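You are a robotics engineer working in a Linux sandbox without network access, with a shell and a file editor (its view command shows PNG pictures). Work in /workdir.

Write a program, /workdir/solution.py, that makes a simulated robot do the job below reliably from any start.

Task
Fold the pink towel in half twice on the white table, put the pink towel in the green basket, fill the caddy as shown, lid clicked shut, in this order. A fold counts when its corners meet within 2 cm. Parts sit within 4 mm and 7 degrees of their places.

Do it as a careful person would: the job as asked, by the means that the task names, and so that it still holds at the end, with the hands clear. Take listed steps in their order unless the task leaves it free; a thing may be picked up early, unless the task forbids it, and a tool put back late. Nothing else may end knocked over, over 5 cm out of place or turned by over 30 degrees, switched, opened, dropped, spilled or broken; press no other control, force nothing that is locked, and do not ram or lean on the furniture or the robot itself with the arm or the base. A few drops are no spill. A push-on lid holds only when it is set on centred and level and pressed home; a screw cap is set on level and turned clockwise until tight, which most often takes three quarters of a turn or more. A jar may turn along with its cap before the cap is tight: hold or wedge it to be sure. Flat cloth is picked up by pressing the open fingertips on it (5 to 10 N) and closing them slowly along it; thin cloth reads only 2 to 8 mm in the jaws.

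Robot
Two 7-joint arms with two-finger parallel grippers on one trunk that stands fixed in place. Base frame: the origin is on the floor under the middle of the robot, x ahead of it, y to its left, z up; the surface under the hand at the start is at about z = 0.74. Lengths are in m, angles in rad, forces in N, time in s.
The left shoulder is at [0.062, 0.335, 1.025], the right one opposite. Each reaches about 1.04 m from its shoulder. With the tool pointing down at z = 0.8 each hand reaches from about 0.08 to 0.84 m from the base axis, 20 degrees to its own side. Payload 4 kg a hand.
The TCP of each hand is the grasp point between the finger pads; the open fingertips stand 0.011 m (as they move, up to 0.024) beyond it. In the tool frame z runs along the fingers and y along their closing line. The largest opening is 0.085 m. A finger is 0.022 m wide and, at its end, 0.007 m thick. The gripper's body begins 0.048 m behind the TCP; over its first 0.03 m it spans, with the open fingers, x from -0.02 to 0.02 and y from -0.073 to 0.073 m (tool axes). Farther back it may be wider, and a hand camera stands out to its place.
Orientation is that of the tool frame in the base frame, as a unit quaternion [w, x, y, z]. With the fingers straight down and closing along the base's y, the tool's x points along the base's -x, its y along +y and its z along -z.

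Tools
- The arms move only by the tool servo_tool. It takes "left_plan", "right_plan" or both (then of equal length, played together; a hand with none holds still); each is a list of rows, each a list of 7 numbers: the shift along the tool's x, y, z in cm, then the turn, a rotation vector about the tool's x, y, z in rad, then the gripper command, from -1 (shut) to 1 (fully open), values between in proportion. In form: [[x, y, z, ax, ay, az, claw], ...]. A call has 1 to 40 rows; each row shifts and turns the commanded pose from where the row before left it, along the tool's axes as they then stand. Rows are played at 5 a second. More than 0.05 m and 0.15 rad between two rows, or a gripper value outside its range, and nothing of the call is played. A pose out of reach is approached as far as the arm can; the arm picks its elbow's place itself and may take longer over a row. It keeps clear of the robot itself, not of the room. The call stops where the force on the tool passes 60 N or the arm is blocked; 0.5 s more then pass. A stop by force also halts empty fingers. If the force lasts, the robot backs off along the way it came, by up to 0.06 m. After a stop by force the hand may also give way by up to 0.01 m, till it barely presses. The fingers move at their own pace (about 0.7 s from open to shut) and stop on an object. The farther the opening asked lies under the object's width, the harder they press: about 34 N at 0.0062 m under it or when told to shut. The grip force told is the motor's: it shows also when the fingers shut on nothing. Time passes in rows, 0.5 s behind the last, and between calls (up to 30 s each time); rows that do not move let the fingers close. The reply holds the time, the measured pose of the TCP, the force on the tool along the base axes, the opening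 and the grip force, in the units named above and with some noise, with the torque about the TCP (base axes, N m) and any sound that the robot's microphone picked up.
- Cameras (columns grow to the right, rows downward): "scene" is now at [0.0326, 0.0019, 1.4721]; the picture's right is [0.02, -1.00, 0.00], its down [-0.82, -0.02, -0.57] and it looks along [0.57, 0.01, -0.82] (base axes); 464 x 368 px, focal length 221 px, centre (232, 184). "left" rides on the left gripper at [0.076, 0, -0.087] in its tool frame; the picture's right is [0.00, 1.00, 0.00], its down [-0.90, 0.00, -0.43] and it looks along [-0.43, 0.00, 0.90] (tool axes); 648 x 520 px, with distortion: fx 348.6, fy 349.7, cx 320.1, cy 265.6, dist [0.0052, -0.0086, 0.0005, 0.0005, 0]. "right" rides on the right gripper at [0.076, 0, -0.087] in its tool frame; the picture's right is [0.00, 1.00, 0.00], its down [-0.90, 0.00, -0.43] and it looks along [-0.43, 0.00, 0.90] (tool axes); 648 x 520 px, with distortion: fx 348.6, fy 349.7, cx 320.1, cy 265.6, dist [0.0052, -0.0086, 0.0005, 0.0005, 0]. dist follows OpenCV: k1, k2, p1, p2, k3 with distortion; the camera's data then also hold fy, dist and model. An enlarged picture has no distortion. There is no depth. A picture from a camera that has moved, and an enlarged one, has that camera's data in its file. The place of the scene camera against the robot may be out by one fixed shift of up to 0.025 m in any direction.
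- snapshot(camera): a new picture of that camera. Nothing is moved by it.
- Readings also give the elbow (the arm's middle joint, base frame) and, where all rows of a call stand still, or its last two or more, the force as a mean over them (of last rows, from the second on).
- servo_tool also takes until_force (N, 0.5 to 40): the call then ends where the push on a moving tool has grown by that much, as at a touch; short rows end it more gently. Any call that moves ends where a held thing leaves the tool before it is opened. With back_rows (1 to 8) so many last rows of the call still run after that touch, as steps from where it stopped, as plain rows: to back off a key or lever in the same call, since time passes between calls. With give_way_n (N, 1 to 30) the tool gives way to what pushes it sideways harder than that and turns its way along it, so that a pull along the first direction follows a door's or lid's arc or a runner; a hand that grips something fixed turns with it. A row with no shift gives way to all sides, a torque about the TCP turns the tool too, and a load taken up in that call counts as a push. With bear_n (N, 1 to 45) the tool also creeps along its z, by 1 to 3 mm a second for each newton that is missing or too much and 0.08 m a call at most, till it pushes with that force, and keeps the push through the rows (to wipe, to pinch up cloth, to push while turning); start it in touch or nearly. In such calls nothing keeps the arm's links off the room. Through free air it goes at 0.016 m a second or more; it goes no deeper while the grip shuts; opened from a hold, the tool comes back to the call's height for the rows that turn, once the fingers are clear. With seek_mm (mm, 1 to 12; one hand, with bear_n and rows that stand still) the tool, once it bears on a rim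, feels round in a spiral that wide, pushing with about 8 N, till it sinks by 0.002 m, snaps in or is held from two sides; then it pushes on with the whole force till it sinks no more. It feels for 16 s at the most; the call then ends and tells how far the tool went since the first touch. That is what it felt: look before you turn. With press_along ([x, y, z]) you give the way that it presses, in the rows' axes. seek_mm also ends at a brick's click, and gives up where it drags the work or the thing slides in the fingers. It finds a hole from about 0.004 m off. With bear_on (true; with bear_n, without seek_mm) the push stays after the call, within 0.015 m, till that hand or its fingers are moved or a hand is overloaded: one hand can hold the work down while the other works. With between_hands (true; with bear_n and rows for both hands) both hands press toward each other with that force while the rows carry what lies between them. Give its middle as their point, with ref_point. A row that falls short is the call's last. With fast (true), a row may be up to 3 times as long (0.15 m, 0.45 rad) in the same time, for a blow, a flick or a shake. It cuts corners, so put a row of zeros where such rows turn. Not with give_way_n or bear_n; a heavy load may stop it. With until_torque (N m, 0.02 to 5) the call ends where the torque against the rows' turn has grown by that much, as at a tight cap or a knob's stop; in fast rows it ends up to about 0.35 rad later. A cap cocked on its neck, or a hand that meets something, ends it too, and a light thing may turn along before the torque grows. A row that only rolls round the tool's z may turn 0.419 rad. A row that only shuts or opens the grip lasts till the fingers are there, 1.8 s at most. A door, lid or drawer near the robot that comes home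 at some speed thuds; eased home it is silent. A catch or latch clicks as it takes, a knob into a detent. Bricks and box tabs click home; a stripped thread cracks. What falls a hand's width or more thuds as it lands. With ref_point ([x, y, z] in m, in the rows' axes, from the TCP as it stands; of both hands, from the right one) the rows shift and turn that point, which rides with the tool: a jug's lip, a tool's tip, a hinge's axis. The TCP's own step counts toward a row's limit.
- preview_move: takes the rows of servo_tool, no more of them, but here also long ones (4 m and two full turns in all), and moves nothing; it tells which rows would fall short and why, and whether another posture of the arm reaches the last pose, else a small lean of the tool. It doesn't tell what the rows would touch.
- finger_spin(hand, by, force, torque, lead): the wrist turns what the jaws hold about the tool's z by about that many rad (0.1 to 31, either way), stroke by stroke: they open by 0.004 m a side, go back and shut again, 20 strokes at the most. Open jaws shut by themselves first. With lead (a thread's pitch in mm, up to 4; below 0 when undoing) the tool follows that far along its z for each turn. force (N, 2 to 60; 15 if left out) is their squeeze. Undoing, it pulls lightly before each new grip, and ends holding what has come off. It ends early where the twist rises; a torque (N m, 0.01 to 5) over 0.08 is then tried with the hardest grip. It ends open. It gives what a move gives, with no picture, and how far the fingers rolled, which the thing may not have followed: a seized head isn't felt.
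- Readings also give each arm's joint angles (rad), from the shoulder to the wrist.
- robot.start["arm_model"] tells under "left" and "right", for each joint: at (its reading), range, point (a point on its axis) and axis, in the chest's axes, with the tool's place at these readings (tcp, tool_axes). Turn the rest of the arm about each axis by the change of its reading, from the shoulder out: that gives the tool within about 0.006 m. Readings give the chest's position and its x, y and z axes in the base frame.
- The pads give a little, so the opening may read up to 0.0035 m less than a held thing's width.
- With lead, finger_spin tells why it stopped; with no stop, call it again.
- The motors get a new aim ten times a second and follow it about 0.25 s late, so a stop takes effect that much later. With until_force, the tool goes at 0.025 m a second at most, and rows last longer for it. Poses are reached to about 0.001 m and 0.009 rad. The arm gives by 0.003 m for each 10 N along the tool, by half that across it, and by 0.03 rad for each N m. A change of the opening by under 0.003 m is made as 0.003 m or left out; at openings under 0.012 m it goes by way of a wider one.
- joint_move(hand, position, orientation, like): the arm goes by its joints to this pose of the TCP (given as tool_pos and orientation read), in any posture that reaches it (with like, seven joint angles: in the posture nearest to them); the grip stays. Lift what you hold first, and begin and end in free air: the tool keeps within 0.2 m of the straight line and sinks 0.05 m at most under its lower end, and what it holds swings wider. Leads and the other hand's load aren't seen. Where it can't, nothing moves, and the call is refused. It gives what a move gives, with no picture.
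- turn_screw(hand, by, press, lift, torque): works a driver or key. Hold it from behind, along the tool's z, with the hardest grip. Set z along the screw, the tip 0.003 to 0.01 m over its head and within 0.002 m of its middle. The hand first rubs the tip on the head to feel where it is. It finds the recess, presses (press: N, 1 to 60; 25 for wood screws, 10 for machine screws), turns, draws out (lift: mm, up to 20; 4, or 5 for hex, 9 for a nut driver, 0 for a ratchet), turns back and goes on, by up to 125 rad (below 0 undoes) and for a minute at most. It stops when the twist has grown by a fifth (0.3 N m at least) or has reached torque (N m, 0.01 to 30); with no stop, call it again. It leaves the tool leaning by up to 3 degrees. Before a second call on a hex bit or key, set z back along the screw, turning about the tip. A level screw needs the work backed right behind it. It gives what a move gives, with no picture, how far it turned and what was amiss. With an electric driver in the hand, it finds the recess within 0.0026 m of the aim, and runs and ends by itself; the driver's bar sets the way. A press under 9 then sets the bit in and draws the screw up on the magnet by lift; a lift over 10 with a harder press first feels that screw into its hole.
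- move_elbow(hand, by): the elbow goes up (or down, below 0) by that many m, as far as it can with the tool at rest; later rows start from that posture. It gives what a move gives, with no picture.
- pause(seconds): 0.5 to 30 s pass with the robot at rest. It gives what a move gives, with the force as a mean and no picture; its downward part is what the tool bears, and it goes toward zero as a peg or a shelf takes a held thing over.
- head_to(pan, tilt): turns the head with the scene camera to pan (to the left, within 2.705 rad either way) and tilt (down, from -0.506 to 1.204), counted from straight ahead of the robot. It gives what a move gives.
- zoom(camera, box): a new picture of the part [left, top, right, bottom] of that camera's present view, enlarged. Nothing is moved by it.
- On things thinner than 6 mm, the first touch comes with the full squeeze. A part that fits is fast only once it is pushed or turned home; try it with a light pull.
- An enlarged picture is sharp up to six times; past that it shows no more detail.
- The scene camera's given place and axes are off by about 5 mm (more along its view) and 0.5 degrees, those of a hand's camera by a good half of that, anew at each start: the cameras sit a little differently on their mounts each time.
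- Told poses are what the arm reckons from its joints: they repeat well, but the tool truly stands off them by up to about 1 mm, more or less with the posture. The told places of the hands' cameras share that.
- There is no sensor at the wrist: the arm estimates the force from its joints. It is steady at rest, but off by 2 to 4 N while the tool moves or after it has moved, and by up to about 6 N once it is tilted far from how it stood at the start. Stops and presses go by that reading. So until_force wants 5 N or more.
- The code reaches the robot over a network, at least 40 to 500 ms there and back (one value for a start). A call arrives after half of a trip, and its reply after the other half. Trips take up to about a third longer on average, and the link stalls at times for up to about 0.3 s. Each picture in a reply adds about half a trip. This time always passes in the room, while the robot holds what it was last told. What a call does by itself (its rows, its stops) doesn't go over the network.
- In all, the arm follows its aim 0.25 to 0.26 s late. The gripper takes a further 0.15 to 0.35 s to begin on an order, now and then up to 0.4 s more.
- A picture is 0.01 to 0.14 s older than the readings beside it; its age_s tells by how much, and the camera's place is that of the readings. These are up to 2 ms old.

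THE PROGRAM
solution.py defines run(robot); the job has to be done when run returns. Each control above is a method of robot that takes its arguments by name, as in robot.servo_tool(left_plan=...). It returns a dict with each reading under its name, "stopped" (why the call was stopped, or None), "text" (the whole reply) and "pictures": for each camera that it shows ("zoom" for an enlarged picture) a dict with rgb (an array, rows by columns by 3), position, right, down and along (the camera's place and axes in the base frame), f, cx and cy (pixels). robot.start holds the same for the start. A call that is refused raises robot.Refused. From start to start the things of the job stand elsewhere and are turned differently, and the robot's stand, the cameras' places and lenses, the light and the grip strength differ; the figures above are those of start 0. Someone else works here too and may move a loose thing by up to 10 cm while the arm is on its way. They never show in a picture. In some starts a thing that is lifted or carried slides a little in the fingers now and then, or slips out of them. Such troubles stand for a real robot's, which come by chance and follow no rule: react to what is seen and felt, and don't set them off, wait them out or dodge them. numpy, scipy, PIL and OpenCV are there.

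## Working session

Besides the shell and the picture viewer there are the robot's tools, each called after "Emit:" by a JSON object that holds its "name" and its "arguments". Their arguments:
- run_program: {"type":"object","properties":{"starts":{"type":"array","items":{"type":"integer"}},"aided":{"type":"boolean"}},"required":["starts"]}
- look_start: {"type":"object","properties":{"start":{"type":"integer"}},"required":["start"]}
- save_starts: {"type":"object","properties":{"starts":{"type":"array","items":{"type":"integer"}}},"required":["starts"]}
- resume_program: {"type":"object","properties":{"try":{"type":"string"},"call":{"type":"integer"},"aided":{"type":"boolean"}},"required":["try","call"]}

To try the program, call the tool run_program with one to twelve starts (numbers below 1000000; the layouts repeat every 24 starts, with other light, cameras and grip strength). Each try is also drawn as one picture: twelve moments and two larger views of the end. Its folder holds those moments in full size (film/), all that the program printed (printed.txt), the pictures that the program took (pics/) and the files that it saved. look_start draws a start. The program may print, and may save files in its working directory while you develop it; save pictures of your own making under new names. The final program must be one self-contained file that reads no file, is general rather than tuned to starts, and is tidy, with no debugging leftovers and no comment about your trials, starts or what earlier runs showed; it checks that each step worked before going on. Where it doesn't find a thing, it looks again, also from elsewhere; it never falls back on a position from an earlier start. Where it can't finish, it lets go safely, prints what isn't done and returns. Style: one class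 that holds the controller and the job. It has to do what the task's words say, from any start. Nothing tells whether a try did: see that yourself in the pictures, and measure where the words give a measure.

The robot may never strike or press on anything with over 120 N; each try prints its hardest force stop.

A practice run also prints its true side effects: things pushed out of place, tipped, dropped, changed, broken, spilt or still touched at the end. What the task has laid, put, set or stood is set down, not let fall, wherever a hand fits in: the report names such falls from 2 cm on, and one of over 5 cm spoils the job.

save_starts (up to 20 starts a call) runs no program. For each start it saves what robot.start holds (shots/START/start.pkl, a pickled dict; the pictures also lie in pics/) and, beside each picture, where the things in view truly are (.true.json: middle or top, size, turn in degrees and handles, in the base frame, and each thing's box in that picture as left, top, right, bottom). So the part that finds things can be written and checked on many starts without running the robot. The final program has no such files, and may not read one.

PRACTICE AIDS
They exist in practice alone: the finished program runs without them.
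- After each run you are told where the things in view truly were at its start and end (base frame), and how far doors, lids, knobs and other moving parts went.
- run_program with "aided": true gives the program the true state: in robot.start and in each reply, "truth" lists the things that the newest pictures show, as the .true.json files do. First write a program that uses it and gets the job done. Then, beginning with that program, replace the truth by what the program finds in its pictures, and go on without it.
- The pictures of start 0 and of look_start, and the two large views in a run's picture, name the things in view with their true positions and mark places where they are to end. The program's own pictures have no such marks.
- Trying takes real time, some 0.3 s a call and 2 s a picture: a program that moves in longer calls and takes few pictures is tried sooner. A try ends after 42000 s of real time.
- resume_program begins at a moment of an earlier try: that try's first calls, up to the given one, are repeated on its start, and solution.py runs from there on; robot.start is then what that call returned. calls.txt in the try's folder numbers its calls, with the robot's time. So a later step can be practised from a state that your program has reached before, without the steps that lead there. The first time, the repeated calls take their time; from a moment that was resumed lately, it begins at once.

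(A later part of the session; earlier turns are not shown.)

```bash
cd /workdir; cat src/b4_cloth.py src/c_motion.py src/d_look.py
```

```text
def patches(picture, colour, middle, half, z, cell=0.001):
    """The outlines of a colour's patches on a level, largest first, each with whether its points are true edges."""
    grid = lattice(middle, half, cell)
    mask = cv2.GaussianBlur(laid_out(picture, tint(picture, colour), grid, z), (0, 0), 0.001 / cell) > 0.5
    seen = cv2.erode(np.uint8(laid_out(picture, picture["open"], grid, z) > 0.99), np.ones((5, 5)), borderValue=0)
    disc = cv2.getStructuringElement(cv2.MORPH_ELLIPSE, (int(0.004 / cell) | 1,) * 2)
    mask = cv2.morphologyEx(cv2.morphologyEx(np.uint8(mask), cv2.MORPH_CLOSE, disc), cv2.MORPH_OPEN, disc)
    rings = sorted(cv2.findContours(mask, cv2.RETR_EXTERNAL, cv2.CHAIN_APPROX_NONE)[0], key=cv2.contourArea, reverse=True)
    return [(grid[ring[:, 0, 1], ring[:, 0, 0]], seen[ring[:, 0, 1], ring[:, 0, 0]] > 0)
            for ring in rings if cv2.contourArea(ring) * cell ** 2 > 0.001]


def area(outline):
    return cv2.contourArea(np.float32(outline))


def bounding_box(outline):
    """The middle of the smallest rectangle round an outline, its size along about x and about y, and its yaw."""
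    corners = cv2.boxPoints(cv2.minAreaRect(np.float32(outline * 1000))) / 1000
    yaw = wrap(heading(corners[1] - corners[0]), math.pi / 2)
    return corners.mean(0).astype(float), np.ptp(corners @ turn([0, 0, yaw])[:2, :2], axis=0), yaw


def corners_of(outline, seen, arm=0.036):
    """An outline's outer corners: the tip, the way inward, the angle, and how far its sides are from straight."""
    run = np.concatenate([[0], np.cumsum(np.linalg.norm(np.diff(outline[::3], axis=0), axis=1))])
    along = np.arange(0, run[-1], 0.002)
    points = np.column_stack([np.interp(along, run, values) for values in outline[::3].T])
    seen = np.interp(along, run, seen[::3]) > 0.99
    count = int(arm / 0.002)
    before, after = np.roll(points, count, 0) - points, np.roll(points, -count, 0) - points
    sense = np.sign(cv2.contourArea(np.float32(points), True))
    angles = np.arctan2(sense * (after[:, 0] * before[:, 1] - after[:, 1] * before[:, 0]),
                        np.sum(before * after, 1)) % (2 * math.pi)
    found = []
    for i in np.flatnonzero((angles <= ndimage.minimum_filter1d(angles, count | 1, mode="wrap")) & (angles < 2.4)):
        if not seen[(i + np.arange(-count * 2 // 3, count * 2 // 3)) % len(points)].all():
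            continue
        sides = [points[(i + k * np.arange(3, count + 1)) % len(points)] for k in (-1, 1)]
        middles = [side.mean(0) for side in sides]
        ways = [np.linalg.svd(side - middle)[2][0] for side, middle in zip(sides, middles)]
        ways = [line * np.sign(line @ (middle - points[i])) for line, middle in zip(ways, middles)]
        tip = middles[0] + ways[0] * np.linalg.lstsq(np.column_stack([ways[0], -ways[1]]), middles[1] - middles[0],
                                                     rcond=None)[0][0]
        blunt = np.linalg.norm(tip - points[i])
        found.append(SimpleNamespace(
            tip=points[i] + unit(tip - points[i]) * min(blunt, 0.004), inward=unit(ways[0] + ways[1]),
            angle=math.acos(np.clip(ways[0] @ ways[1], -1, 1)),
            flaw=max(np.std((side - middle) @ across(line)) for side, middle, line in zip(sides, middles, ways))
            + 0.2 * max(blunt - 0.004, 0)))
    return found


def towel_in(picture, middle, half, z=CLOTH_Z):
    """The towel's outline near a place and its corners."""
    found = patches(picture, "pink", middle, half, z)
    found = [patch for patch in found if area(patch[0]) > 0.2 * area(found[0][0])]
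    return (found[0][0] if found else None), [corner for patch in found for corner in corners_of(*patch)]


def crease(picture, start, end):
    """How plainly a line shows on the cloth between two places, as the edge of an upper layer does."""
    side = across(unit(end - start))
    strip = np.linspace(start, end, 30)[:, None] + np.arange(-0.02, 0.02, 0.001)[:, None] * side
    light = laid_out(picture, np.log(picture["smooth"].mean(2) + 20), strip, CLOTH_Z + 0.005)
    cloth = ndimage.minimum_filter1d(laid_out(picture, tint(picture, "pink"), strip, CLOTH_Z + 0.005), 7) > 0.5
    return np.median(np.max(cloth * ndimage.gaussian_filter(light, (1, 1.2), order=(0, 2)), 1))


def border(picture, start, end, reach, z):
    """The towel's straight edge near the line from start to end, with the cloth on its right: two points, or None."""
    along = unit(end - start)
    points = []
    for outline, seen in patches(picture, "pink", (start + end) / 2, math.dist(start, end) / 2 + reach + 0.02, z):
        tangents = (np.roll(outline, 4, 0) - np.roll(outline, -4, 0)) * np.sign(cv2.contourArea(np.float32(outline), True))
        share, aside = (outline - start) @ along / math.dist(start, end), (outline - start) @ across(along)
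        keep = seen & (np.abs(share - 0.5) < 0.5) & (np.abs(aside) < reach)
        points += list(np.column_stack([share, aside])[keep & (tangents @ along > 0.85 * np.linalg.norm(tangents, axis=1))])
    if len(points) < 20:
        return None
    share, aside = np.transpose(points)
    fit = optimize.least_squares(lambda ends: np.append(np.interp(share, [0, 1], ends) - aside, 0.05 * np.diff(ends)),
                                 [np.median(aside)] * 2, loss="cauchy", f_scale=0.002)
    return np.array([start, end]) + np.outer(fit.x, across(along))


def rectangle_in(picture, near, shape):
    """The middle and yaw of the rectangle of that shape which fits the towel, and whether the towel fills it evenly."""
    def local(values, points):
        return (points - values[:2]) @ turn([0, 0, values[2]])[:2, :2]

    def outside(values, points):
        return (np.abs(local(values, points)) - shape.size / 2).max(-1)

    found = patches(picture, "pink", near, 0.3, shape.level)
    if not found:
        raise RuntimeError("the towel is not to be seen")
    middle, _, yaw = bounding_box(found[0][0])
    values, points = np.append(middle, yaw), found[0][0][found[0][1]]
    weights = np.where(local(values, points)[:, 0] > 0.1 * shape.size[0], 1, shape.near_weight)
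    for scale in (0.01, 0.002):
        values = optimize.least_squares(
            lambda values: np.sqrt(weights * np.log1p((outside(values, points) / scale) ** 2)), values).x
    grid = lattice(middle, shape.size.max(), 0.002)
    seen, inside = laid_out(picture, picture["open"], grid, shape.level) > 0.99, outside(values, grid) < 0
    cloth = laid_out(picture, tint(picture, "pink"), grid, shape.level) > 0.5
    spread = local(values, found[0][0])
    overhang = np.array([-spread.min(0), spread.max(0)]) - shape.size / 2
    blunt = max(np.linalg.norm(spread - shape.size / 2 * [1, side], axis=1).min() for side in (-1, 1))
    return values, (np.sum(seen & (cloth ^ inside)) < shape.slack * np.sum(seen & inside)
                    and shape.play[0] < overhang.min() and overhang.max() < shape.play[1] and blunt < 0.022)


def corner_at(corners, number):
    return SimpleNamespace(tip=corners[number], inward=unit(sum(unit(corners[number - k] - corners[number]) for k in (1, 3))))


def layer_tips(picture, corner):
    """The tips of the folded towel's layers round its open corner: the places from which two edges run inward."""
    def edge(angle):
        """How plainly a sharp edge runs that way from each point of the grid."""
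        along, normal, spots = way(angle), across(way(angle)), lattice((0, 0), 9, 1)
        stroke = np.exp(-0.5 * ((spots @ along / 3) ** 2 + (spots @ normal / 0.5) ** 2))
        over, onward = (cv2.filter2D(slopes @ side, -1, stroke / stroke.sum()) for side in (normal, along))
        beside = np.mean([ndimage.shift(over, (*(k * normal), 0), order=1) for k in (-3, 3)], 0)
        sharp = np.linalg.norm([over, over - beside], axis=3).min(0) - 2 * np.linalg.norm(onward, axis=2)
        return np.min([ndimage.shift(sharp, -k * along, order=1) for k in (4, 9, 14)], 0)

    grid = corner.tip - lattice((-0.02, 0), (0.045, 0.04), 0.0004) @ np.array([corner.inward, across(corner.inward)])
    light = np.log(laid_out(picture, picture["smooth"], grid, STACK_Z) + 15)
    slopes = np.stack([ndimage.gaussian_filter(light, (0.9, 0.9, 0), order=order) for order in ((1, 0, 0), (0, 1, 0))], -1)
    angles = np.radians(np.arange(105, 166, 7.5))
    left, right = ({angle: edge(side * angle) for angle in angles} for side in (1, -1))
    score = np.max([np.minimum(left[a], right[b]) for a in angles for b in angles if 4.1 < a + b < 5.3], 0)
    score *= np.max([laid_out(picture, tint(picture, "pink"), grid + depth * corner.inward, STACK_Z)
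                     for depth in (0.002, 0.004, 0.006)], 0) > 0.5
    score *= ndimage.minimum_filter(laid_out(picture, picture["open"], grid, STACK_Z), 15) > 0.99
    return grid[(score >= ndimage.maximum_filter(score, (9, 5))) & (score > 0.018)]


def columns(points):
    """Points, thinned out, with those that lie under them."""
    points = np.unique(np.round(points / 0.002), axis=0) * 0.002
    points = points[np.append(np.diff(points[:, :2], axis=0).any(1), True)]
    return np.vstack([points - drop * UP for drop in np.arange(0, points[:, 2].max() - TABLE_Z, 0.015)])


def room(place, axes, opening, points):
    """How far the gripper in a pose, with its camera and wrist, is from points."""
    x, y, z = ((points - place) @ axes).T
    inner, tip = opening / 2, fingertip(opening)
    tiers = [(-0.0115, 0.0115, inner + 0.0145, tip), (-0.014, 0.014, inner + 0.03, tip - 0.04),
             (-0.02, 0.02, inner + 0.04, -0.048), (-0.04, 0.1, 0.04, -0.07), (-0.07, 0.09, 0.05, -0.12)]
    return min(np.maximum.reduce([back - x, x - front, np.abs(y) - side, z - end]).min()
               for back, front, side, end in tiers)


class Job:
    """The controller of both arms and the job that they do. A step that didn't work raises RuntimeError."""

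    def __init__(self, robot):
        self.robot = robot
        self.state = dict(robot.start)
        self.began = time.monotonic()
        self.opening = {hand: FULL_OPENING for hand in HANDS}
        self.shoulder = {hand: np.array([0.06, 0.33 * SIDE[hand], self.state["chest position"][2]]) for hand in HANDS}
        self.mount = {hand: np.zeros(6) for hand in HANDS}
        self.scene = self.view = prepared(robot.start["pictures"]["scene"])
        self.scene_shift, self.scene_errors = np.zeros(2), []
        self.basket = self.tray = self.caddy = self.lane = self.caddy_spot = self.stack = None
        self.loose, self.filled, self.heard = {}, [], ""
        self.facing = {hand: 0.0 for hand in HANDS}
        self.bite = {hand: 0.0 for hand in HANDS}

    # ------------------------------------------------------------------ motion

    def call(self, name, **arguments):
        reply = getattr(self.robot, name)(**arguments)
        self.state.update(reply)
        self.heard += str(reply.get("heard", ""))
        return reply

    def pose(self, hand):
        w, x, y, z = self.state[hand + "_orientation"]
        return np.array(self.state[hand + "_tool_pos"]), Rotation.from_quat([x, y, z, w]).as_matrix()

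    def gap(self, hand):
        return self.state[hand + "_opening"]

    def tips(self, hand):
        return placed(self.pose(hand), [0, 0, fingertip(self.gap(hand))])

    def wrist(self, hand, place, axes):
        """Where the wrist lies from the shoulder in a pose."""
        return place - WRIST_TO_TCP * axes[:, 2] - self.shoulder[hand]

    def posture(self, hand, place, axes):
        """The joint angles that come nearest to a pose with the elbow up, and how far it is out of reach."""
        wrist = self.wrist(hand, place, axes)
        span, outward = np.linalg.norm(wrist), unit(wrist[:2])
        bend = math.acos(np.clip((span ** 2 - UPPER_ARM ** 2 - FOREARM ** 2) / (2 * UPPER_ARM * FOREARM), -1, 1))
        lift = math.acos(wrist[2] / span) - math.atan2(FOREARM * math.sin(bend), UPPER_ARM + FOREARM * math.cos(bend))
        forearm = at(outward * math.sin(lift + bend), math.cos(lift + bend))
        yaw, lean = yaw_and_lean(axes)
        angles = [-SIDE[hand] * heading(wrist), lift, 0.0, bend, 0.0, math.pi - lift - bend - lean @ outward,
                  -SIDE[hand] * wrap(yaw - heading(wrist))]
        return angles, max(span - WRIST_SPAN[1], WRIST_SPAN[0] - span,
                           0.2 * (math.acos(forearm @ axes[:, 2]) - WRIST_BEND))

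    def roll(self, hand, place, axes):
        """How far the last joint is from the middle of its range in a pose."""
        return -SIDE[hand] * self.posture(hand, place, axes)[0][6]

    def reaching(self, hand, tips, yaw, lean=(0.0, 0.0), opening=0.0, along=None):
        """A waypoint with the fingertips at a place, leant no more than the arm needs to get there."""
        along = unit((tips - self.shoulder[hand])[:2]) if along is None else along
        options = []
        for extra in sorted(np.arange(-0.8, 0.81, 0.025), key=abs):
            axes = tool_axes(yaw, lean + extra * along)
            place = tips - fingertip(opening) * axes[:, 2]
            options.append((self.posture(hand, place, axes)[1], (place, axes, opening)))
            if options[-1][0] <= 0:
                break
        return min(options, key=lambda option: option[0])[1]

    def leg(self, hand, start, goal, roll):
        """Poses between two poses, as a function of 0..1, turning the way that the wrist allows.

        The lean turns along with the yaw where that changes it less, so that a held thing stays level.
        """
        (yaw0, lean0), (yaw1, lean1) = yaw_and_lean(start[1]), yaw_and_lean(goal[1])
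        swing = wrap(yaw1 - yaw0)
        end_roll = roll + swing + wrap(self.roll(hand, *goal) - self.roll(hand, *start) - swing)
        if abs(end_roll) > math.pi and abs(swing) > 0.5:
            swing -= math.copysign(2 * math.pi, end_roll)
            end_roll = wrap(end_roll)
        riding, change = min(((angle, lean1 @ turn([0, 0, angle])[:2, :2] - lean0) for angle in (0.0, swing)),
                             key=lambda option: np.linalg.norm(option[1]))

        def between(s):
            lean = turn([0, 0, s * riding])[:2, :2] @ (lean0 + s * change)
            return start[0] + s * (goal[0] - start[0]), tool_axes(yaw0 + s * swing, lean)

        return between, math.hypot(swing, np.linalg.norm(change)), end_roll

    def rows(self, paths, step):
        """Each hand's servo rows through its waypoints, the waypoint that each row is bound for, and the last places."""
        plans, bound = {hand: [] for hand in paths}, []
        now = {hand: (*self.pose(hand), self.opening[hand]) for hand in paths}
        roll = {hand: -SIDE[hand] * self.state[hand + "_joint angles"][6] for hand in paths}
        for number, waypoints in enumerate(zip(*paths.values())):
            legs, count = {}, 1
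            for hand, waypoint in zip(paths, waypoints):
                goal = [old if new is None else new for old, new in zip(now[hand], waypoint)]
                between, angle, roll[hand] = self.leg(hand, now[hand][:2], goal[:2], roll[hand])
                count = max(count, math.ceil(np.linalg.norm(goal[0] - now[hand][0]) / step), math.ceil(angle / 0.14))
                legs[hand] = between, now[hand][2], goal[2]
                now[hand] = goal
            bound += [number] * count
            for hand, (between, first, last) in legs.items():
                for i in range(count):
                    (place, axes), (next_place, next_axes) = between(i / count), between((i + 1) / count)
                    plans[hand].append([*(100 * axes.T @ (next_place - place)), *turn_vector(axes.T @ next_axes),
                                        claw(first + (last - first) * (i + 1) / count)])
        return plans, bound, {hand: goal[0] for hand, goal in now.items()}

    def follow(self, paths, step=0.04, rest=0, resumes=6, **options):
        """Leads the hands through their waypoints (place, axes, opening; None keeps a value); tells of a stop.

        A stop for a thing that left the tool doesn't count while the fingers still have something between them.
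        """
        plans, bound, ends = self.rows(paths, step)
        for plan in plans.values():
            plan += [[0.0] * 6 + plan[-1][6:]] * rest
        for first in range(0, len(bound) + rest, 40):
            part = {hand: np.array(plan[first:first + 40]).tolist() for hand, plan in plans.items()}
            reply = self.call("servo_tool", **{hand + "_plan": plan for hand, plan in part.items()}, **options)
            row = re.search(r"row (\d+)", reply["stopped"] or "")
            row = max(int(row[1]) - 1, 0) if row else -1
            for hand, plan in part.items():
                self.opening[hand] = (plan[min(row, len(plan) - 1)][6] + 1) / 2 * FULL_OPENING
            if reply["stopped"] or "out of reach" in reply["text"]:
                break
        if resumes and "left the tool" in (reply["stopped"] or "") and min(map(self.gap, paths)) > HELD_GAP:
            number = bound[min(first + max(row, 0), len(bound) - 1)]
            return self.follow({hand: path[number:] for hand, path in paths.items()}, step, rest, resumes - 1, **options)
        short = any(np.linalg.norm(self.pose(hand)[0] - ends[hand]) > 0.025 for hand in paths)
        if "left" in paths:
            self.tuck_elbow("left")
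        return reply["stopped"] or ("a hand fell short" if short else None)

    def tuck_elbow(self, hand):
        """Brings an elbow that has wandered outward back up."""
        wrist = self.wrist(hand, *self.pose(hand))
        elbow = np.array(self.state[hand + "_elbow"]) - self.shoulder[hand]
        if SIDE[hand] * elbow[:2] @ across(unit(wrist[:2])) > 0.04 and SIDE[hand] * elbow[1] > 0.01:
            self.call("move_elbow", hand=hand, by=0.05)

    def move(self, hand, place=None, axes=None, opening=None, **options):
        return self.follow({hand: [(place, axes, opening)]}, **options)

    def shift(self, hand, by, **options):
        return self.move(hand, self.pose(hand)[0] + by, **options)

    def rise(self, *hands):
        """Takes the hands straight up to the height at which they travel."""
        if any(self.tips(hand)[2] < TRAVEL_Z - 0.02 for hand in hands):
            self.follow({hand: [self.reaching(hand, at(self.tips(hand), max(self.tips(hand)[2], TRAVEL_Z)),
                                              *yaw_and_lean(self.pose(hand)[1]), self.opening[hand])]
                         for hand in hands}, step=0.048)

    def swing(self, hand, place, axes, opening=None):
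        """Takes an empty hand up and by its joints over a pose, which also puts its elbow up."""
        self.rise(hand)
        tips = place + fingertip(self.opening[hand]) * axes[:, 2]
        place, axes, _ = self.reaching(hand, at(tips, max(tips[2], TRAVEL_Z)), *yaw_and_lean(axes), self.opening[hand])
        x, y, z, w = Rotation.from_matrix(axes).as_quat()
        try:
            self.call("joint_move", hand=hand, position=place.tolist(), orientation=[float(v) for v in (w, x, y, z)],
                      like=[float(v) for v in self.posture(hand, place, axes)[0]])
        except self.robot.Refused:
            self.move(hand, place, axes)
        if opening is not None and abs(opening - self.opening[hand]) > 0.001:
            self.move(hand, opening=opening)

    def park(self, *hands):
        """Takes empty hands out of the scene camera's view of the table's middle."""
        self.rise(*hands)
        for hand in hands:
            aside = -0.33 if hand == "right" else 0.3 if self.basket is None else np.clip(self.basket[0][1], 0.25, 0.5)
            if np.linalg.norm(self.pose(hand)[0] - [0.38, aside, 1.08]) > 0.02:
                self.swing(hand, np.array([0.38, aside, 1.08]), tool_axes(0))

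    # ------------------------------------------------------------------ looking

    def picture(self, hand):
        """A new picture of a hand's camera, in which the fingers count as hiding."""
        picture = prepared(remounted(self.call("snapshot", camera=hand)["pictures"][hand], self.mount[hand]))
        return hidden(picture, [placed(self.pose(hand), body) for body in fingers(self.gap(hand))], 5)

    def look(self, hand, target, distance, yaw, pitch=0.25):
        """A picture of a place from above, which shows it just over the fingers."""
        axes = tool_axes(yaw, pitch * way(yaw))
        tips = target - axes @ (CAMERA_PLACE + distance * np.array([-0.3, 0, 0.954]) - [0, 0, fingertip(FULL_OPENING)])
        place, axes, opening = self.reaching(hand, tips, yaw, pitch * way(yaw), FULL_OPENING)
        self.swing(hand, place, axes, opening)
        if np.linalg.norm(place - self.pose(hand)[0]) > 0.01:
            self.move(hand, place, axes)
        return self.picture(hand)

    def turn_head(self, target):
        sight = at(target, TABLE_Z) - self.scene["position"]
        self.call("head_to", pan=heading(sight), tilt=min(math.atan2(-sight[2], np.linalg.norm(sight[:2])), 1.2))
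        self.scene = prepared(self.call("snapshot", camera="scene")["pictures"]["scene"])

    def enlarged(self, camera, picture, target, half):
        """An enlarged picture of what lies round a place in a camera's present view."""
        size = np.array(picture["open"].shape[::-1])
        reach = size * min(picture["f"] * half / np.linalg.norm(target - picture["position"]) / size[1], 0.5)
        centre = np.clip(project(picture, [target])[0], reach, size - reach)
        zoom = self.call("zoom", camera=camera, box=[*map(float, centre - reach), *map(float, centre + reach)])
        return prepared(zoom["pictures"]["zoom"])

    def overview(self, middle, half):
        """An enlarged picture of the scene camera round a place on the table."""
        picture = self.enlarged("scene", self.scene, at(middle - self.scene_shift, TABLE_Z), half)
        return {**picture, "position": picture["position"] + at(self.scene_shift, 0)}

    def sight(self, colour, middle, half, least):
        """About where the largest patch of a colour lies; the head turns further till it sees one, then a hand looks."""
        for aside in (0.0, 0.3, -0.3, None):
            if aside is None:
                picture = self.look("left" if middle[1] > 0.1 else "right", at(middle, TABLE_Z), 0.5, 0.0)
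            else:
                self.turn_head(middle + [0, aside])
                picture = self.overview(middle, max(half))
            found = patches(picture, colour, middle, half, TABLE_Z + 0.02, 0.003)
            if found and area(found[0][0]) > least:
                return bounding_box(found[0][0])[0]
        raise RuntimeError(f"nothing {colour} is to be seen on the table")

    def find_basket(self, near):
        """Notes the middle, size and yaw of the basket's rim; gives the picture that shows it."""
        for yaw in (0.0, -0.7, 0.7, 0.0):
            picture = self.look("left", at(near, RIM_Z), 0.4, yaw)
            found = patches(picture, "green", near, 0.3, RIM_Z, 0.002)
            if found:
                near, size, _ = self.basket = bounding_box(found[0][0])
                if size.min() > 0.19 and found[0][1].mean() > 0.8:
                    return picture
        raise RuntimeError("the green basket is not to be found")

    def find_parts(self, keys, near, half):
        """Notes where parts stand near a place, looking from more sides while one is missing."""
        pictures, missing = [], list(keys)
        for yaws in ((0.0, 1.2), (-1.2,), (0.6,)):
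            pictures += [self.look("right", at(near, TRAY_Z + 0.03), 0.4, yaw) for yaw in yaws]
            for key in list(missing):
                pose, belief = find_part(PARTS[key], pictures, near, half)
                if belief > 0.25:
                    self.loose[key] = (pose[0], self.tray[1]) if self.tray and PARTS[key].nestle else pose
                    missing.remove(key)
            if not missing:
                break
        return missing

    def survey(self):
        """Finds the basket, the tray and the parts, and the lane between them in which the towel is folded."""
        self.park(*HANDS)
        near = self.sight("green", np.array([0.5, 0.25]), (0.3, 0.6), 0.01)
        dish = self.sight("blue", near - [0.04, 0.6], (0.15, 0.4), 0.0012)
        self.find_basket(near)
        if "dish" in self.find_parts(PARTS, dish + [0.095, -0.02], (0.17, 0.24)):
            raise RuntimeError("the soap dish is not to be found")
        yaw = wrap(heading(self.loose["dish"][1][:, 0]) + math.pi / 2, math.pi) - math.pi / 2
        self.tray = standing(placed(standing(self.loose["dish"][0], 0, yaw), at(-DISH_ON_TRAY, 0)), TABLE_Z, yaw)
        self.mark_lane()
        self.caddy_spot = np.array([max(self.lane.front + 0.07, 0.41), self.tray[0][1] - 0.34])
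        self.turn_head(self.lane.middle)

    def mark_lane(self):
        middle, size, yaw = self.basket
        rim = placed(standing(middle, 0, yaw), block((-size[0] / 2, size[0] / 2), [-size[1] / 2], [0]))
        edge = placed(self.tray, block([-TRAY[0] / 2], (-TRAY[1] / 2, TRAY[1] / 6), [0]))
        left, right = rim[:, 1].min(), edge[:, 1].max()
        front = max(middle[0] - size[0] / 2, 0.29)
        self.lane = SimpleNamespace(left=left, right=right, front=front,
                                    middle=np.array([front + 0.15, max(left - 0.2, (left + right) / 2 - 0.012)]))
```

```bash
cd /workdir; cat src/f_parts.py src/g_whole.py src/z_run.py
```

```text
    # ------------------------------------------------------------------ taking and moving things

    def ground(self, key, xy):
        """The height at which a thing's foot stands at a place."""
        if key in PARTS and self.caddy is not None and math.dist(seated(PARTS[key], self.caddy)[0][:2], xy[:2]) < 0.02:
            return TABLE_Z + PARTS[key].seat
        on_tray = key != "caddy" and np.all(np.abs(placed(inverse(self.tray), at(xy, 0))[:2]) < TRAY / 2)
        return TRAY_Z if on_tray else TABLE_Z

    def surroundings(self, key):
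        """Points on every thing but one, by thing."""
        poses = {**self.loose, **{other: seated(PARTS[other], self.caddy) for other in self.filled}}
        return {other: placed(pose, skin(THINGS[other])) for other, pose in poses.items()
                if THINGS[other].name != THINGS[key].name}

    def seen(self, key, pictures, half):
        """A thing's pose near where it was last seen, or None if the pictures don't bear one out."""
        part, near = THINGS[key], self.loose[key][0]
        if key == "caddy":
            pose, share, count = find_caddy(pictures[-1:], near, half)
            return pose if share > 0.45 and count > 70 else None
        if part.nestle and self.ground(key, near) == TABLE_Z + part.seat:
            return self.leaning(key, pictures)
        pose, belief = find_part(part, pictures, near, half, self.ground(key, near))
        if belief < 0.25:
            return None
        yaw, sway = heading((self.tray if part.nestle else pose)[1][:, 0]), 0.015 * (key == "comb")
        return part_fit(part, pictures, standing(pose[0], self.ground(key, pose[0]), yaw),
                        (0.003, 0.003, 0, sway, sway, 0.1 * (part.sweep > 0 and not part.nestle)), reaches=(6, 4, 3, 3))[0]

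    def leaning(self, key, pictures):
        """The pose of the comb or the toothbrush, which may lean in its hole, or None if it isn't there."""
        part, goal = PARTS[key], seated(PARTS[key], self.caddy)
        rim = goal[0] + (part.rim - part.seat) * UP, goal[1]
        fits = [part_fit(part, pictures, composed(goal, (at([0, 0.03 * lean], 0), turn([lean, 0, 0]))),
                         (0.002, 0.002, 0, 0.06, 0.06 * (key == "brush"), 0), pivot=rim, reaches=(12, 8, 5, 3))
                for lean in (0.0, -0.06, 0.06, 0.12)]
        pose, _, share, _ = max(fits, key=lambda fit: fit[3])
        return pose if share > 0.15 else None

    def best_grip(self, key):
        """How the fingers have most room round a thing: their turn against it, their waypoint, the nearest neighbour."""
        thing, pose = THINGS[key], self.loose[key]
        others = {other: columns(points) for other, points in self.surroundings(key).items()
                  if np.linalg.norm((points - pose[0])[:, :2], axis=1).min() < 0.14}
        flat, options = thing.turns == 2 or key == "comb", []
        pitches = (-0.4, -0.2) if key in LYING else (0, 0.2, -0.2, 0.4, -0.4) if flat else (0,)
        for angle, offset, slack, pitch in itertools.product(
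                thing.facing + np.linspace(0, 2 * math.pi, thing.turns or 16, endpoint=False),
                (0, 0.012, -0.012) if flat else (0,), (0.024, 0.012), pitches):
            yaw, tips = heading(pose[1][:, 0]) + angle, placed(pose, [offset, 0, thing.grip])
            lifted = self.reaching("right", tips + 0.06 * UP, yaw, pitch * way(yaw), thing.width, way(yaw))[:2]
            tilt, roll = np.linalg.norm(lifted[1][:2, 2]), abs(self.roll("right", *lifted))
            grip = (tips + 0.011 * tilt * UP - fingertip(thing.width) * lifted[1][:, 2], lifted[1],
                    min(thing.width + slack, FULL_OPENING))
            space, neighbour = min([(0.01, "")] + [(room(*grip, points), other) for other, points in others.items()])
            cost = (0.3 * abs(offset) - 0.2 * slack - space + 0.025 * abs(tilt + pitches[0]) + 0.0003 * roll
                    + max(self.posture("right", *lifted)[1], 0) + 0.2 * max(roll - WRIST_ROLL, 0))
            options.append(SimpleNamespace(cost=cost, angle=angle, grip=grip, space=space, neighbour=neighbour))
        return min(options, key=lambda option: option.cost)

    def locate(self, key):
        """Looks at a thing from the side on which the fingers will close, and from further sides if need be."""
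        pose = self.loose[key]
        outward = heading(pose[0] - self.shoulder["right"])
        yaw = outward + wrap(heading(self.best_grip(key).grip[1][:, 1]) - outward, math.pi)
        for distance, angle, half in ((0.3, yaw, 0.13), (0.4, outward, 0.22), (0.4, outward + 1.2, 0.3)):
            picture = self.look("right", pose[0] + 0.5 * THINGS[key].grip * UP, distance, angle,
                                -0.2 * (key == "tube"))
            found = self.seen(key, [picture], half)
            if found is not None:
                self.loose[key] = found
                return [picture]
        raise RuntimeError(f"the {THINGS[key].name} does not stand where it can be seen")

    def close_in(self, key, aside):
        """Brings the open fingers down round a thing; gives its turn against them, or None if it isn't between them."""
        pictures = self.locate(key)
        plan = self.best_grip(key)
        if plan.space < 0.002 and plan.neighbour in ("mug", "tube") and plan.neighbour in self.loose:
            self.set_aside(plan.neighbour)
            return None
        place, axes, opening = plan.grip
        over = max(skin(THINGS[key])[:, 2].max() - THINGS[key].grip + 0.035, 0.07) * UP
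        self.swing("right", place + over, axes, opening)
        self.follow({"right": [self.within_reach(place + over, axes)]}, step=0.03)
        pictures.append(self.picture("right"))
        found = self.seen(key, pictures, 0.015)
        if found is None or math.dist(found[0][:2], self.loose[key][0][:2]) > 0.015:
            return None
        if THINGS[key].turns == 0:
            found = (found[0], self.loose[key][1])
        self.loose[key] = found
        plan = self.best_grip(key)
        place, axes, opening = plan.grip
        place = place + aside * axes[:, 1]
        self.follow({"right": [self.within_reach(place + over, axes, opening), (place + over - 0.025 * UP, axes, None)]})
        self.move("right", place, step=0.005, until_force=8)
        down = self.pose("right")[0][2] - place[2] < 0.007
        if down and (key in LYING or self.still_there(key, self.loose[key], pictures[-1])):
            return plan.angle
        self.shift("right", over, step=0.02)
        return None

    def still_there(self, key, pose, before):
        """Whether a new picture shows a thing in its pose about as plainly as an earlier one did."""
        picture = self.picture("right")
        if key == "caddy":
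            found, share, _ = caddy_fit([picture], pose)
            return share > 0.3 and math.dist(found[0], pose[0]) < 0.008
        others = [placed(seated(PARTS[other], self.caddy), piece) for other in self.filled if PARTS[other].nestle
                  for piece in PARTS[other].pieces]
        poses = [(pose[0] + aside * self.pose("right")[1][:, 1], pose[1]) for aside in (-0.002, 0.0, 0.002)]
        now, then = (max(likeness(THINGS[key], [view], near) for near in poses)
                     for view in (hidden(picture, others), hidden(before, others)))
        return now > min(0.2, 0.5 * then - 0.1)

    def pick(self, key):
        """Takes a thing in the right hand and lifts it; gives its pose in the tool frame."""
        thing = THINGS[key]
        for aside in (0.0, 0.0, 0.004, -0.004):
            angle = self.close_in(key, aside)
            if angle is not None:
                break
        else:
            raise RuntimeError(f"the fingers do not get round the {thing.name}")
        jaws, upward = self.pose("right")[1][:, 1], self.loose[key][1][:, 2]
        if abs(upward @ jaws) > 0.03:
            self.shift("right", -(upward @ jaws) * (thing.grip - 0.025) * jaws, step=0.004)
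        self.move("right", opening=0.0, rest=1)
        gripped_at = self.pose("right")
        place, axes = composed(inverse(gripped_at), self.loose[key])
        pitch = math.atan2(-axes[0, 2], -axes[2, 2])
        square = turn([0, pitch, 0]) @ tool_axes(0) @ turn([0, 0, -(thing.facing if key in PARTS else angle)])
        held = (place + thing.grip * axes[:, 2]) * [1, 0, 1] - thing.grip * square[:, 2], square
        if abs(self.gap("right") - thing.width) < 0.006:
            self.shift("right", 0.06 * composed(gripped_at, held)[1][:, 2], step=0.015)
        if self.gap("right") < 0.4 * thing.width or self.pose("right")[0][2] < gripped_at[0][2] + 0.04:
            self.release(key)
            raise RuntimeError(f"the {thing.name} did not stay between the fingers")
        self.loose[key] = composed(gripped_at, held)
        return held

    def within_reach(self, place, axes, opening=None):
        """A waypoint of the right hand, leant a little if the arm doesn't reach it as it is."""
        opening = self.opening["right"] if opening is None else opening
        return self.reaching("right", place + fingertip(opening) * axes[:, 2], *yaw_and_lean(axes), opening)

    def bring(self, key, held, pose, **options):
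        """Takes the held thing to a pose, or till it touches, and checks that it is still in the hand."""
        self.follow({"right": [self.within_reach(*composed(pose, inverse(held)))]}, **options)
        if self.gap("right") < 0.4 * THINGS[key].width:
            self.loose[key] = standing(composed(self.pose("right"), held)[0], TABLE_Z, heading(pose[1][:, 0]))
            raise RuntimeError(f"the {THINGS[key].name} slipped")

    def convey(self, key, held, goal):
        """Carries the held thing over all that stands on the way, to above a goal."""
        start = composed(self.pose("right"), held)
        points = np.vstack([start[0], goal[0], *self.surroundings(key).values()])
        line = np.linspace(start[0], goal[0], 20)
        near = np.linalg.norm(points[:, None, :2] - line[:, :2], axis=2).min(1) < 0.1 + 0.08 * (key == "caddy")
        height = points[near, 2].max() + 0.025
        inward = 0.08 * (key == "caddy") * unit((self.shoulder["right"] - start[0]) * [1, 0, 0])
        self.bring(key, held, (at(start[0] + inward, height), start[1]), step=0.03)
        self.bring(key, held, (at(goal[0], height), goal[1]))

    def release(self, key):
        self.move("right", opening=min(max(THINGS[key].width, self.gap("right")) + 0.016, FULL_OPENING), rest=1)
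        self.shift("right", 0.07 * UP, step=0.02)

    def set_down(self, key, held, goal):
        self.convey(key, held, goal)
        self.bring(key, held, (goal[0] + 0.05 * UP, goal[1]))
        self.bring(key, held, (goal[0] - 0.005 * UP, goal[1]), step=0.004, until_force=7 + 3 * (key == "caddy"))
        self.release(key)
        self.loose[key] = goal

    def with_retries(self, key, step):
        """Picks a thing up and does a step with it; where that fails, the thing goes back and is picked up anew."""
        for _ in range(6):
            origin = None
            try:
                held = self.pick(key)
                origin = self.loose[key]
                return step(held)
            except RuntimeError as setback:
                print("Trying again:", setback)
                if origin is not None and self.holds("right"):
                    self.set_down(key, held, origin)
                self.hands_free()
                if "lying " + key in LYING:
                    self.stand_up(key, "lying " + key)
        raise RuntimeError(f"the {THINGS[key].name} is not in its place")

    def stand_up(self, key, lying):
        """As long as a part is seen to have fallen over, takes it by its flanks and stands it on the free table."""
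        spot = self.caddy_spot + [0.15, 0.08] if self.caddy is None else self.in_lane(0.2, -0.05)
        goal = standing(spot, TABLE_Z, heading(spot - self.shoulder["right"][:2]) + math.pi / 2)
        basket = placed(standing(self.basket[0], TABLE_Z, self.basket[2]), block((-0.12, 0.12), (-0.135, 0.135), (0, 0.04)))
        for _ in range(3):
            near = self.loose[key][0]
            pictures = [hidden(self.look("right", near, 0.4, yaw), [basket]) for yaw in (0.0, -1.2)]
            pose, belief = find_part(THINGS[lying], pictures, near, 0.22, self.ground(lying, near))
            if belief < 0.65:
                return
            self.loose[lying] = self.loose[key] = pose
            try:
                self.set_down(key, composed(self.pick(lying), THINGS[lying].upright), goal)
            except RuntimeError as setback:
                print("Trying again:", setback)
                self.hands_free()
            del self.loose[lying]

    def set_aside(self, key):
        """Stands a part on the free table behind the caddy's place."""
        spots = [self.caddy_spot + [0.15, aside] for aside in (0.08, -0.02)]
        others = np.vstack(list(self.surroundings(key).values()) or [[0, 0, 0]])[:, :2]
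        spot = max(spots, key=lambda xy: min(np.linalg.norm(others - xy, axis=1).min(), 0.09))
        self.with_retries(key, lambda held: self.set_down(key, held, standing(spot, TABLE_Z, -math.pi / 2)))

    def clear_lane(self):
        """Makes room for the towel: parts that stand in the lane go aside, and the basket back by a little."""
        for key in ("mug", "tube"):
            if key in self.loose and self.loose[key][0][1] > self.lane.middle[1] + self.nearer()[1] - 0.27:
                self.set_aside(key)
        self.park("right")
        lack = TOWEL[1] + sum(LANE_MARGINS) + 0.035 - (self.lane.left - self.lane.right)
        return self.slide_basket(min(lack, 0.095)) if lack > 0.005 else 0.0

    def slide_basket(self, by):
        """Pushes the basket to the left or the right, with both fingers against its inner wall; gives how far it went."""
        middle, size, yaw = self.basket
        side = across(way(yaw)) * np.sign(by)
        wall = middle + side * (size[1] / 2 - 0.018)
        start, end = (self.reaching("left", at(place, RIM_Z - 0.012), yaw - math.pi / 2, 0.35 * side * (by > 0),
                                    FULL_OPENING)
                      for place in (wall - 0.012 * side, wall + [0, by]))
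        self.swing("left", *start)
        self.move("left", start[0] + 0.04 * UP, start[1])
        if self.move("left", *start, step=0.005, until_force=8) is None:
            self.move("left", *end, step=0.005, until_force=15)
        self.shift("left", at(-0.006 * side, 0.06), step=0.02)
        self.find_basket(middle + [0, by])
        self.mark_lane()
        return self.basket[0][1] - middle[1]

    def move_caddy(self):
        """Takes the caddy from behind the towel to the free end of the table, where it is filled."""
        self.loose["caddy"] = standing(self.in_lane(0.22, -0.03), TABLE_Z, 0.0)
        goal = standing(self.caddy_spot, TABLE_Z, -math.pi / 2)
        self.with_retries("caddy", lambda held: self.set_down("caddy", held, goal))
        self.park("right")

    # ------------------------------------------------------------------ filling the caddy

    def measure_caddy(self):
        """Finds the caddy exactly, and how the right camera sits on its mount, from three sides."""
        self.locate("caddy")
        pose = self.loose["caddy"]
        pictures = [self.look("right", pose[0] + CADDY[2] * UP, 0.25, yaw, 0.3) for yaw in (math.pi / 2, 0, -math.pi / 2)]
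        pose, mount, share, _ = fitted(pictures, caddy_matches, (at(pose[0], TABLE_Z), pose[1]),
                                       (0.005, 0.005, 0, 0, 0, 0.05), mount_doubt=(0.003,) * 3 + (0.005,) * 3)
        if share < 0.5:
            raise RuntimeError("the caddy's edges are not clear")
        self.caddy = self.loose["caddy"] = pose
        self.mount["right"] += mount

    def watch_caddy(self, picture, play):
        """Notes where the caddy is now, if it has moved by more than play; it looks all over the picture if need be."""
        pose, share, count = caddy_fit([picture], self.caddy, self.filled)
        if share < 0.5:
            pose, share, count = max((pose, share, count), find_caddy([picture], self.caddy[0], 0.12, self.filled),
                                     key=lambda candidate: candidate[1] * candidate[2])
        if share > 0.35 and count >= 20 and math.dist(pose[0][:2], self.caddy[0][:2]) > play:
            self.caddy = self.loose["caddy"] = (at(pose[0], TABLE_Z), pose[1])

    def in_hand(self, key, held):
        """The held part's pose in the tool frame as a new picture shows it, which also shows the caddy.

        A tall part counts as sliding only along the fingers, since the camera sees it too nearly end-on to tell more.
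        """
        part, picture, tool = PARTS[key], self.picture("right"), self.pose("right")
        before = [placed(seated(PARTS[other], self.caddy), piece) for other in self.filled for piece in PARTS[other].pieces
                  if (PARTS[other].place - part.place) @ way(part.facing) > 0.02]
        tall = part.grip > 0.05
        fits = [part_fit(part, [hidden(picture, before)], composed(tool, held),
                         (play, 0.0005, 0.004, 0.003, 0.006 * tall, 0.01), pivot=tool, reaches=(14, 8, 5, 3, 3))
                for play in ((0.0,) if tall else (0.0, 0.005))]
        pose, _, share, _ = fits[-1] if fits[-1][2] > fits[0][2] + 0.15 else fits[0]
        self.watch_caddy(hidden(picture, [placed(pose, piece) for piece in part.pieces], 6), 0.0035 * (key == "brush"))
        return composed(inverse(tool), pose) if share > 0.3 else held, picture

    def over_place(self, key, height, ahead=0.0, nestle=None):
        """The pose of a part over its place in the caddy; ahead counts towards the camera."""
        part, (aside, lean) = PARTS[key], nestle or (0.0, 0.0)
        return composed(self.caddy, (at(part.place + ahead * way(part.facing) + [0, aside], height), turn([lean, 0, 0])))

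    def insert(self, key, held):
        """Sets the held part into its place; where it meets the rim, it is lifted and tried a little further on."""
        part = PARTS[key]
        self.convey(key, held, self.over_place(key, 0.07))
        for height in (0.05, 0.016):
            held = self.in_hand(key, held)[0]
            self.bring(key, held, self.over_place(key, max(composed(self.pose("right"), held)[0][2] - TABLE_Z - 0.02, 0)))
            self.bring(key, held, self.over_place(key, part.rim + height), step=0.005 + 0.02 * (height > 0.02))
        for ahead in (0.0, 0.0, 0.002, -0.002, 0.004, -0.004, 0.006, -0.006):
            held = self.in_hand(key, held)[0]
            self.bring(key, held, self.over_place(key, part.rim + 0.01, ahead), step=0.004)
            if part.nestle:
                self.bring(key, held, self.over_place(key, part.seat + 0.012, ahead), step=0.002, until_force=7)
            if not part.nestle or composed(self.pose("right"), held)[0][2] < TABLE_Z + part.seat + 0.016:
                if part.nestle:
                    self.bring(key, held, self.over_place(key, part.seat + 0.011, ahead, part.nestle), step=0.002)
                self.bring(key, held, self.over_place(key, part.seat - 0.008, ahead, part.nestle), step=0.002, until_force=7)
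                held, picture = self.in_hand(key, held)
                if composed(self.pose("right"), held)[0][2] < TABLE_Z + (part.rim + part.seat) / 2:
                    self.release(key)
                    return picture
            self.bring(key, held, self.over_place(key, part.rim + 0.016, ahead), step=0.005)
        raise RuntimeError(f"the {part.name} does not go in")

    def press_lid(self):
        """Presses the lid home with the fingertips, till it clicks."""
        self.move("right", opening=0.02)
        place, axes, _ = self.reaching("right", self.over_place("lid", PARTS["lid"].seat + 0.029)[0],
                                       heading(self.caddy[1][:, 0]), opening=0.02)
        self.move("right", place, axes, step=0.02)
        self.move("right", place - 0.025 * UP, step=0.001, until_force=40)
        if "snap" not in self.heard:
            self.move("right", place - 0.022 * UP, step=0.001)
        self.move("right", place + 0.06 * UP, step=0.02)
        self.move("right", place + 0.06 * UP)
        if "snap" not in self.heard:
            raise RuntimeError("the lid did not click")

    def stands_straight(self, key):
        """Whether the comb or the toothbrush leans so little that its middle is in its place; notes it as loose if not."""
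        pose = self.leaning(key, [self.look("right", placed(self.caddy, [0.02, -0.02, 0.05]), 0.33, 0.0)])
        if pose is not None and np.linalg.norm(pose[1][:2, 2]) < MOST_LEAN[key]:
            return True
        self.loose[key] = pose or seated(PARTS[key], self.caddy)
        return False

    def check_seat(self, key, before):
        """Checks that a part that was let go has stayed in its place, and measures those that have play there."""
        part = PARTS[key]
        goal = self.loose[key] = seated(part, self.caddy)
        if not (self.stands_straight(key) if part.nestle else self.still_there(key, goal, before)):
            raise RuntimeError(f"the {part.name} does not sit in its place")
        if part.cover == 1:
            pose, _, share, _ = part_fit(part, [self.picture("right")], goal, (0.004, 0.004, 0, 0, 0, 0.1 * part.turns))
            if share > 0.5 and (math.dist(pose[0], goal[0]) > 0.0037 or pose[1][:, 0] @ goal[1][:, 0] < math.cos(0.11)):
                self.loose[key] = pose
                raise RuntimeError(f"the {part.name} sits askew")

    def fill(self, key):
        def step(held):
            self.heard = ""
            self.check_seat(key, self.insert(key, held))
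            if key == "lid":
                self.press_lid()

        if key not in self.loose and self.find_parts([key], self.tray[0][:2], 0.3):
            raise RuntimeError(f"the {PARTS[key].name} is not to be found")
        self.with_retries(key, step)
        del self.loose[key]
        self.filled.append(key)

    def straighten(self):
        """Sets the comb and the toothbrush in anew as long as one of them has been jolted by the other's going in."""
        for key in ("comb", "brush") * 2:
            if self.stands_straight(key):
                return
            self.filled.remove(key)
            self.fill(key)
        raise RuntimeError("the comb and the toothbrush do not both stay straight")
    # ------------------------------------------------------------------ the whole job

    def hands_free(self):
        """Lowers whatever a hand still holds till it rests, lets go and takes the hands up."""
        for hand in HANDS:
            if self.holds(hand):
                self.shift(hand, (CLOTH_Z + 0.02 - self.tips(hand)[2]) * UP, step=0.005, until_force=8)
            if self.opening[hand] == 0:
                self.move(hand, opening=min(self.gap(hand) + 0.03, FULL_OPENING), rest=1)
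        self.rise(*HANDS)

    def do_towel(self):
        """Folds and stows the towel in a lane that is cleared for it; tells whether its corners meet."""
        slid = self.clear_lane()
        try:
            return self.fold_and_stow() <= CORNER_PLAY
        finally:
            self.hands_free()
            if slid > 0.03:
                self.slide_basket(-slid)

    def work(self):
        todo = {"fold": "fold the towel twice so that its corners meet", "stow": "put the towel in the basket",
                **{key: f"set in the {part.name}" for key, part in PARTS.items()},
                "straighten": "stand the comb and the toothbrush straight"}
        try:
            self.survey()
            if self.do_towel():
                del todo["fold"]
            del todo["stow"]
            self.park("left")
            self.measure_caddy()
            self.find_parts(PARTS, self.tray[0][:2], (0.2, 0.26))
            for key in PARTS:
                self.fill(key)
                del todo[key]
            self.straighten()
            del todo["straighten"]
        except (RuntimeError, self.robot.Refused) as failure:
            print(f"Stopped, because {failure}.")
        self.hands_free()
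        print(f"Not done: {', '.join(todo.values())}." if todo else "The job is done.")
def run(robot):
    Job(robot).work()
```

```bash
cd /workdir; ls; ls runs 2>/dev/null | tail -20; cat dev/h13.py
```

```text
__pycache__
dev
pics
runs
shots
solution.py
src
start0
tmp
toy
078_start19
078_start2
078_start23
078_start3
078_start4
078_start5
079_start1
079_start10
079_start11
079_start14
079_start20
079_start6
079_start7
079_start8
080_start20
081_start20
082_start20
083_start20
084_start20
085_start20
for n in ('stand_up','straighten'): traced(n)
traced('stands_straight',lambda s,r,key:(key,r,s.T(key) and s.T(key)['tilt']))
traced('leaning',lambda s,r,key,p:(key,s.err(key,r)))
DROP={1:'tube',8:'mug',20:'tube'}
def run(robot):
    s=Dev(robot); s.log('layout',s.layout)
    def final():
        s.look('right',s.caddy[0]+0.05*UP,0.35,0.0); cad=s.known['wash caddy']; P=standing(cad['centre'],TABLE_Z,wrap(math.radians(cad['yaw'])+math.pi/2,math.pi)-math.pi/2)
        for key in s.filled: s.log('FINAL',key,s.err(key,seated(PARTS[key],P)))
    insert=s.insert; todo=[DROP.get(s.layout)]
    def bad(key,held):
        if key not in todo: return insert(key,held)
        todo.clear()
        spot=placed(s.tray,[-0.05,-0.04,0])[:2] if s.layout!=20 else s.caddy_spot+[0.13,0.0]
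        R=composed(s.pose('right'),held)[1]; jaws=s.pose('right')[1][:,1]
        goal=(at(spot,TRAY_Z+0.03),turn(jaws*(0.5 if key=='tube' else 0.9))@R)
        s.convey(key,held,(goal[0],R)); s.bring(key,held,goal); s.move('right',opening=0.085,rest=3); s.rise('right'); s.move('right',opening=0.0,rest=1)
        s.loose[key]=standing(spot,TABLE_Z,0); raise RuntimeError('dropped on purpose')
    s.insert=bad
    def fill():
        s.survey(); s.clear_lane(); s.park('left')
        s.move_caddy(); s.measure_caddy(); s.find_parts(PARTS, s.tray[0][:2], (0.2, 0.26))
        for key in PARTS: s.fill(key)
        s.straighten(); final()
    guarded(s,fill)
```

```bash
cd /workdir; grep -H -E "FINAL (comb|brush)" runs/07[5-9]*/printed.txt | cut -c1-200; echo; grep -H -E "stands_straight" runs/079*/printed.txt | cut -c1-200; ls runs/079_start1; grep -n "def err" -A14 dev/dbg.py; nproc; free -g | head -2
```

```text
calls.txt
film
film.png
log.txt
moves.pkl
my
pics
printed.txt
solution.py
32:    def err(s,key,pose):
33-        t=s.T(key)
34-        if t is None or pose is None: return 'n/a'
35-        c=placed(pose,[0,-0.0025*(key=='brush'),HT[key]/2])
36-        return 'err%s yaw%.0f tilt%.1f/%d'%(fmt(((c-t['centre'])*1000).round(1)),math.degrees(wrap(heading(pose[1][:,0])-math.radians(t['yaw']),math.pi)),math.degrees(math.acos(min(pose[1][2,2],1))),t['tilt'])
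37-    def call(s,name,**k):
38-        s.calls+=1; r=super().call(name,**k); s.note(r)
39-        if name in ('snapshot','zoom'):
40-            f=sys._getframe(1)
41-            while f.f_code.co_name in('picture','look','overview','enlarged','wrapped','<listcomp>','<dictcomp>','see_towel'): f=f.f_back
42-            p=r['pictures']['zoom' if name=='zoom' else k['camera']]; os.makedirs('my',exist_ok=True); n='my/%03d_%s'%(s.calls,f.f_code.co_name)
43-            cv2.imwrite(n+'.png',p['rgb'][:,:,::-1]); pickle.dump(({a:v for a,v in p.items() if a!='rgb'},r.get('truth'),{h:s.pose(h) for h in HANDS},k['camera']),open(n+'.pkl','wb'))
44-            t=s.T('pink towel')
45-            if t and not s.filled and s.caddy is None and t['call']==s.calls: s.log('TOWEL',' '.join(fmt(np.array(c)) for c in t['own_corners']),'open',t.get('lies_open'),'top',t.get('top_z'),'SPREAD',max(math.dist(a[:2],b[:2]) for a in t['own_corners'] for b in t['own_corners']))
46-        else:
2
               total        used        free      shared  buff/cache   available
Mem:               3           0           3           0           0           3
```

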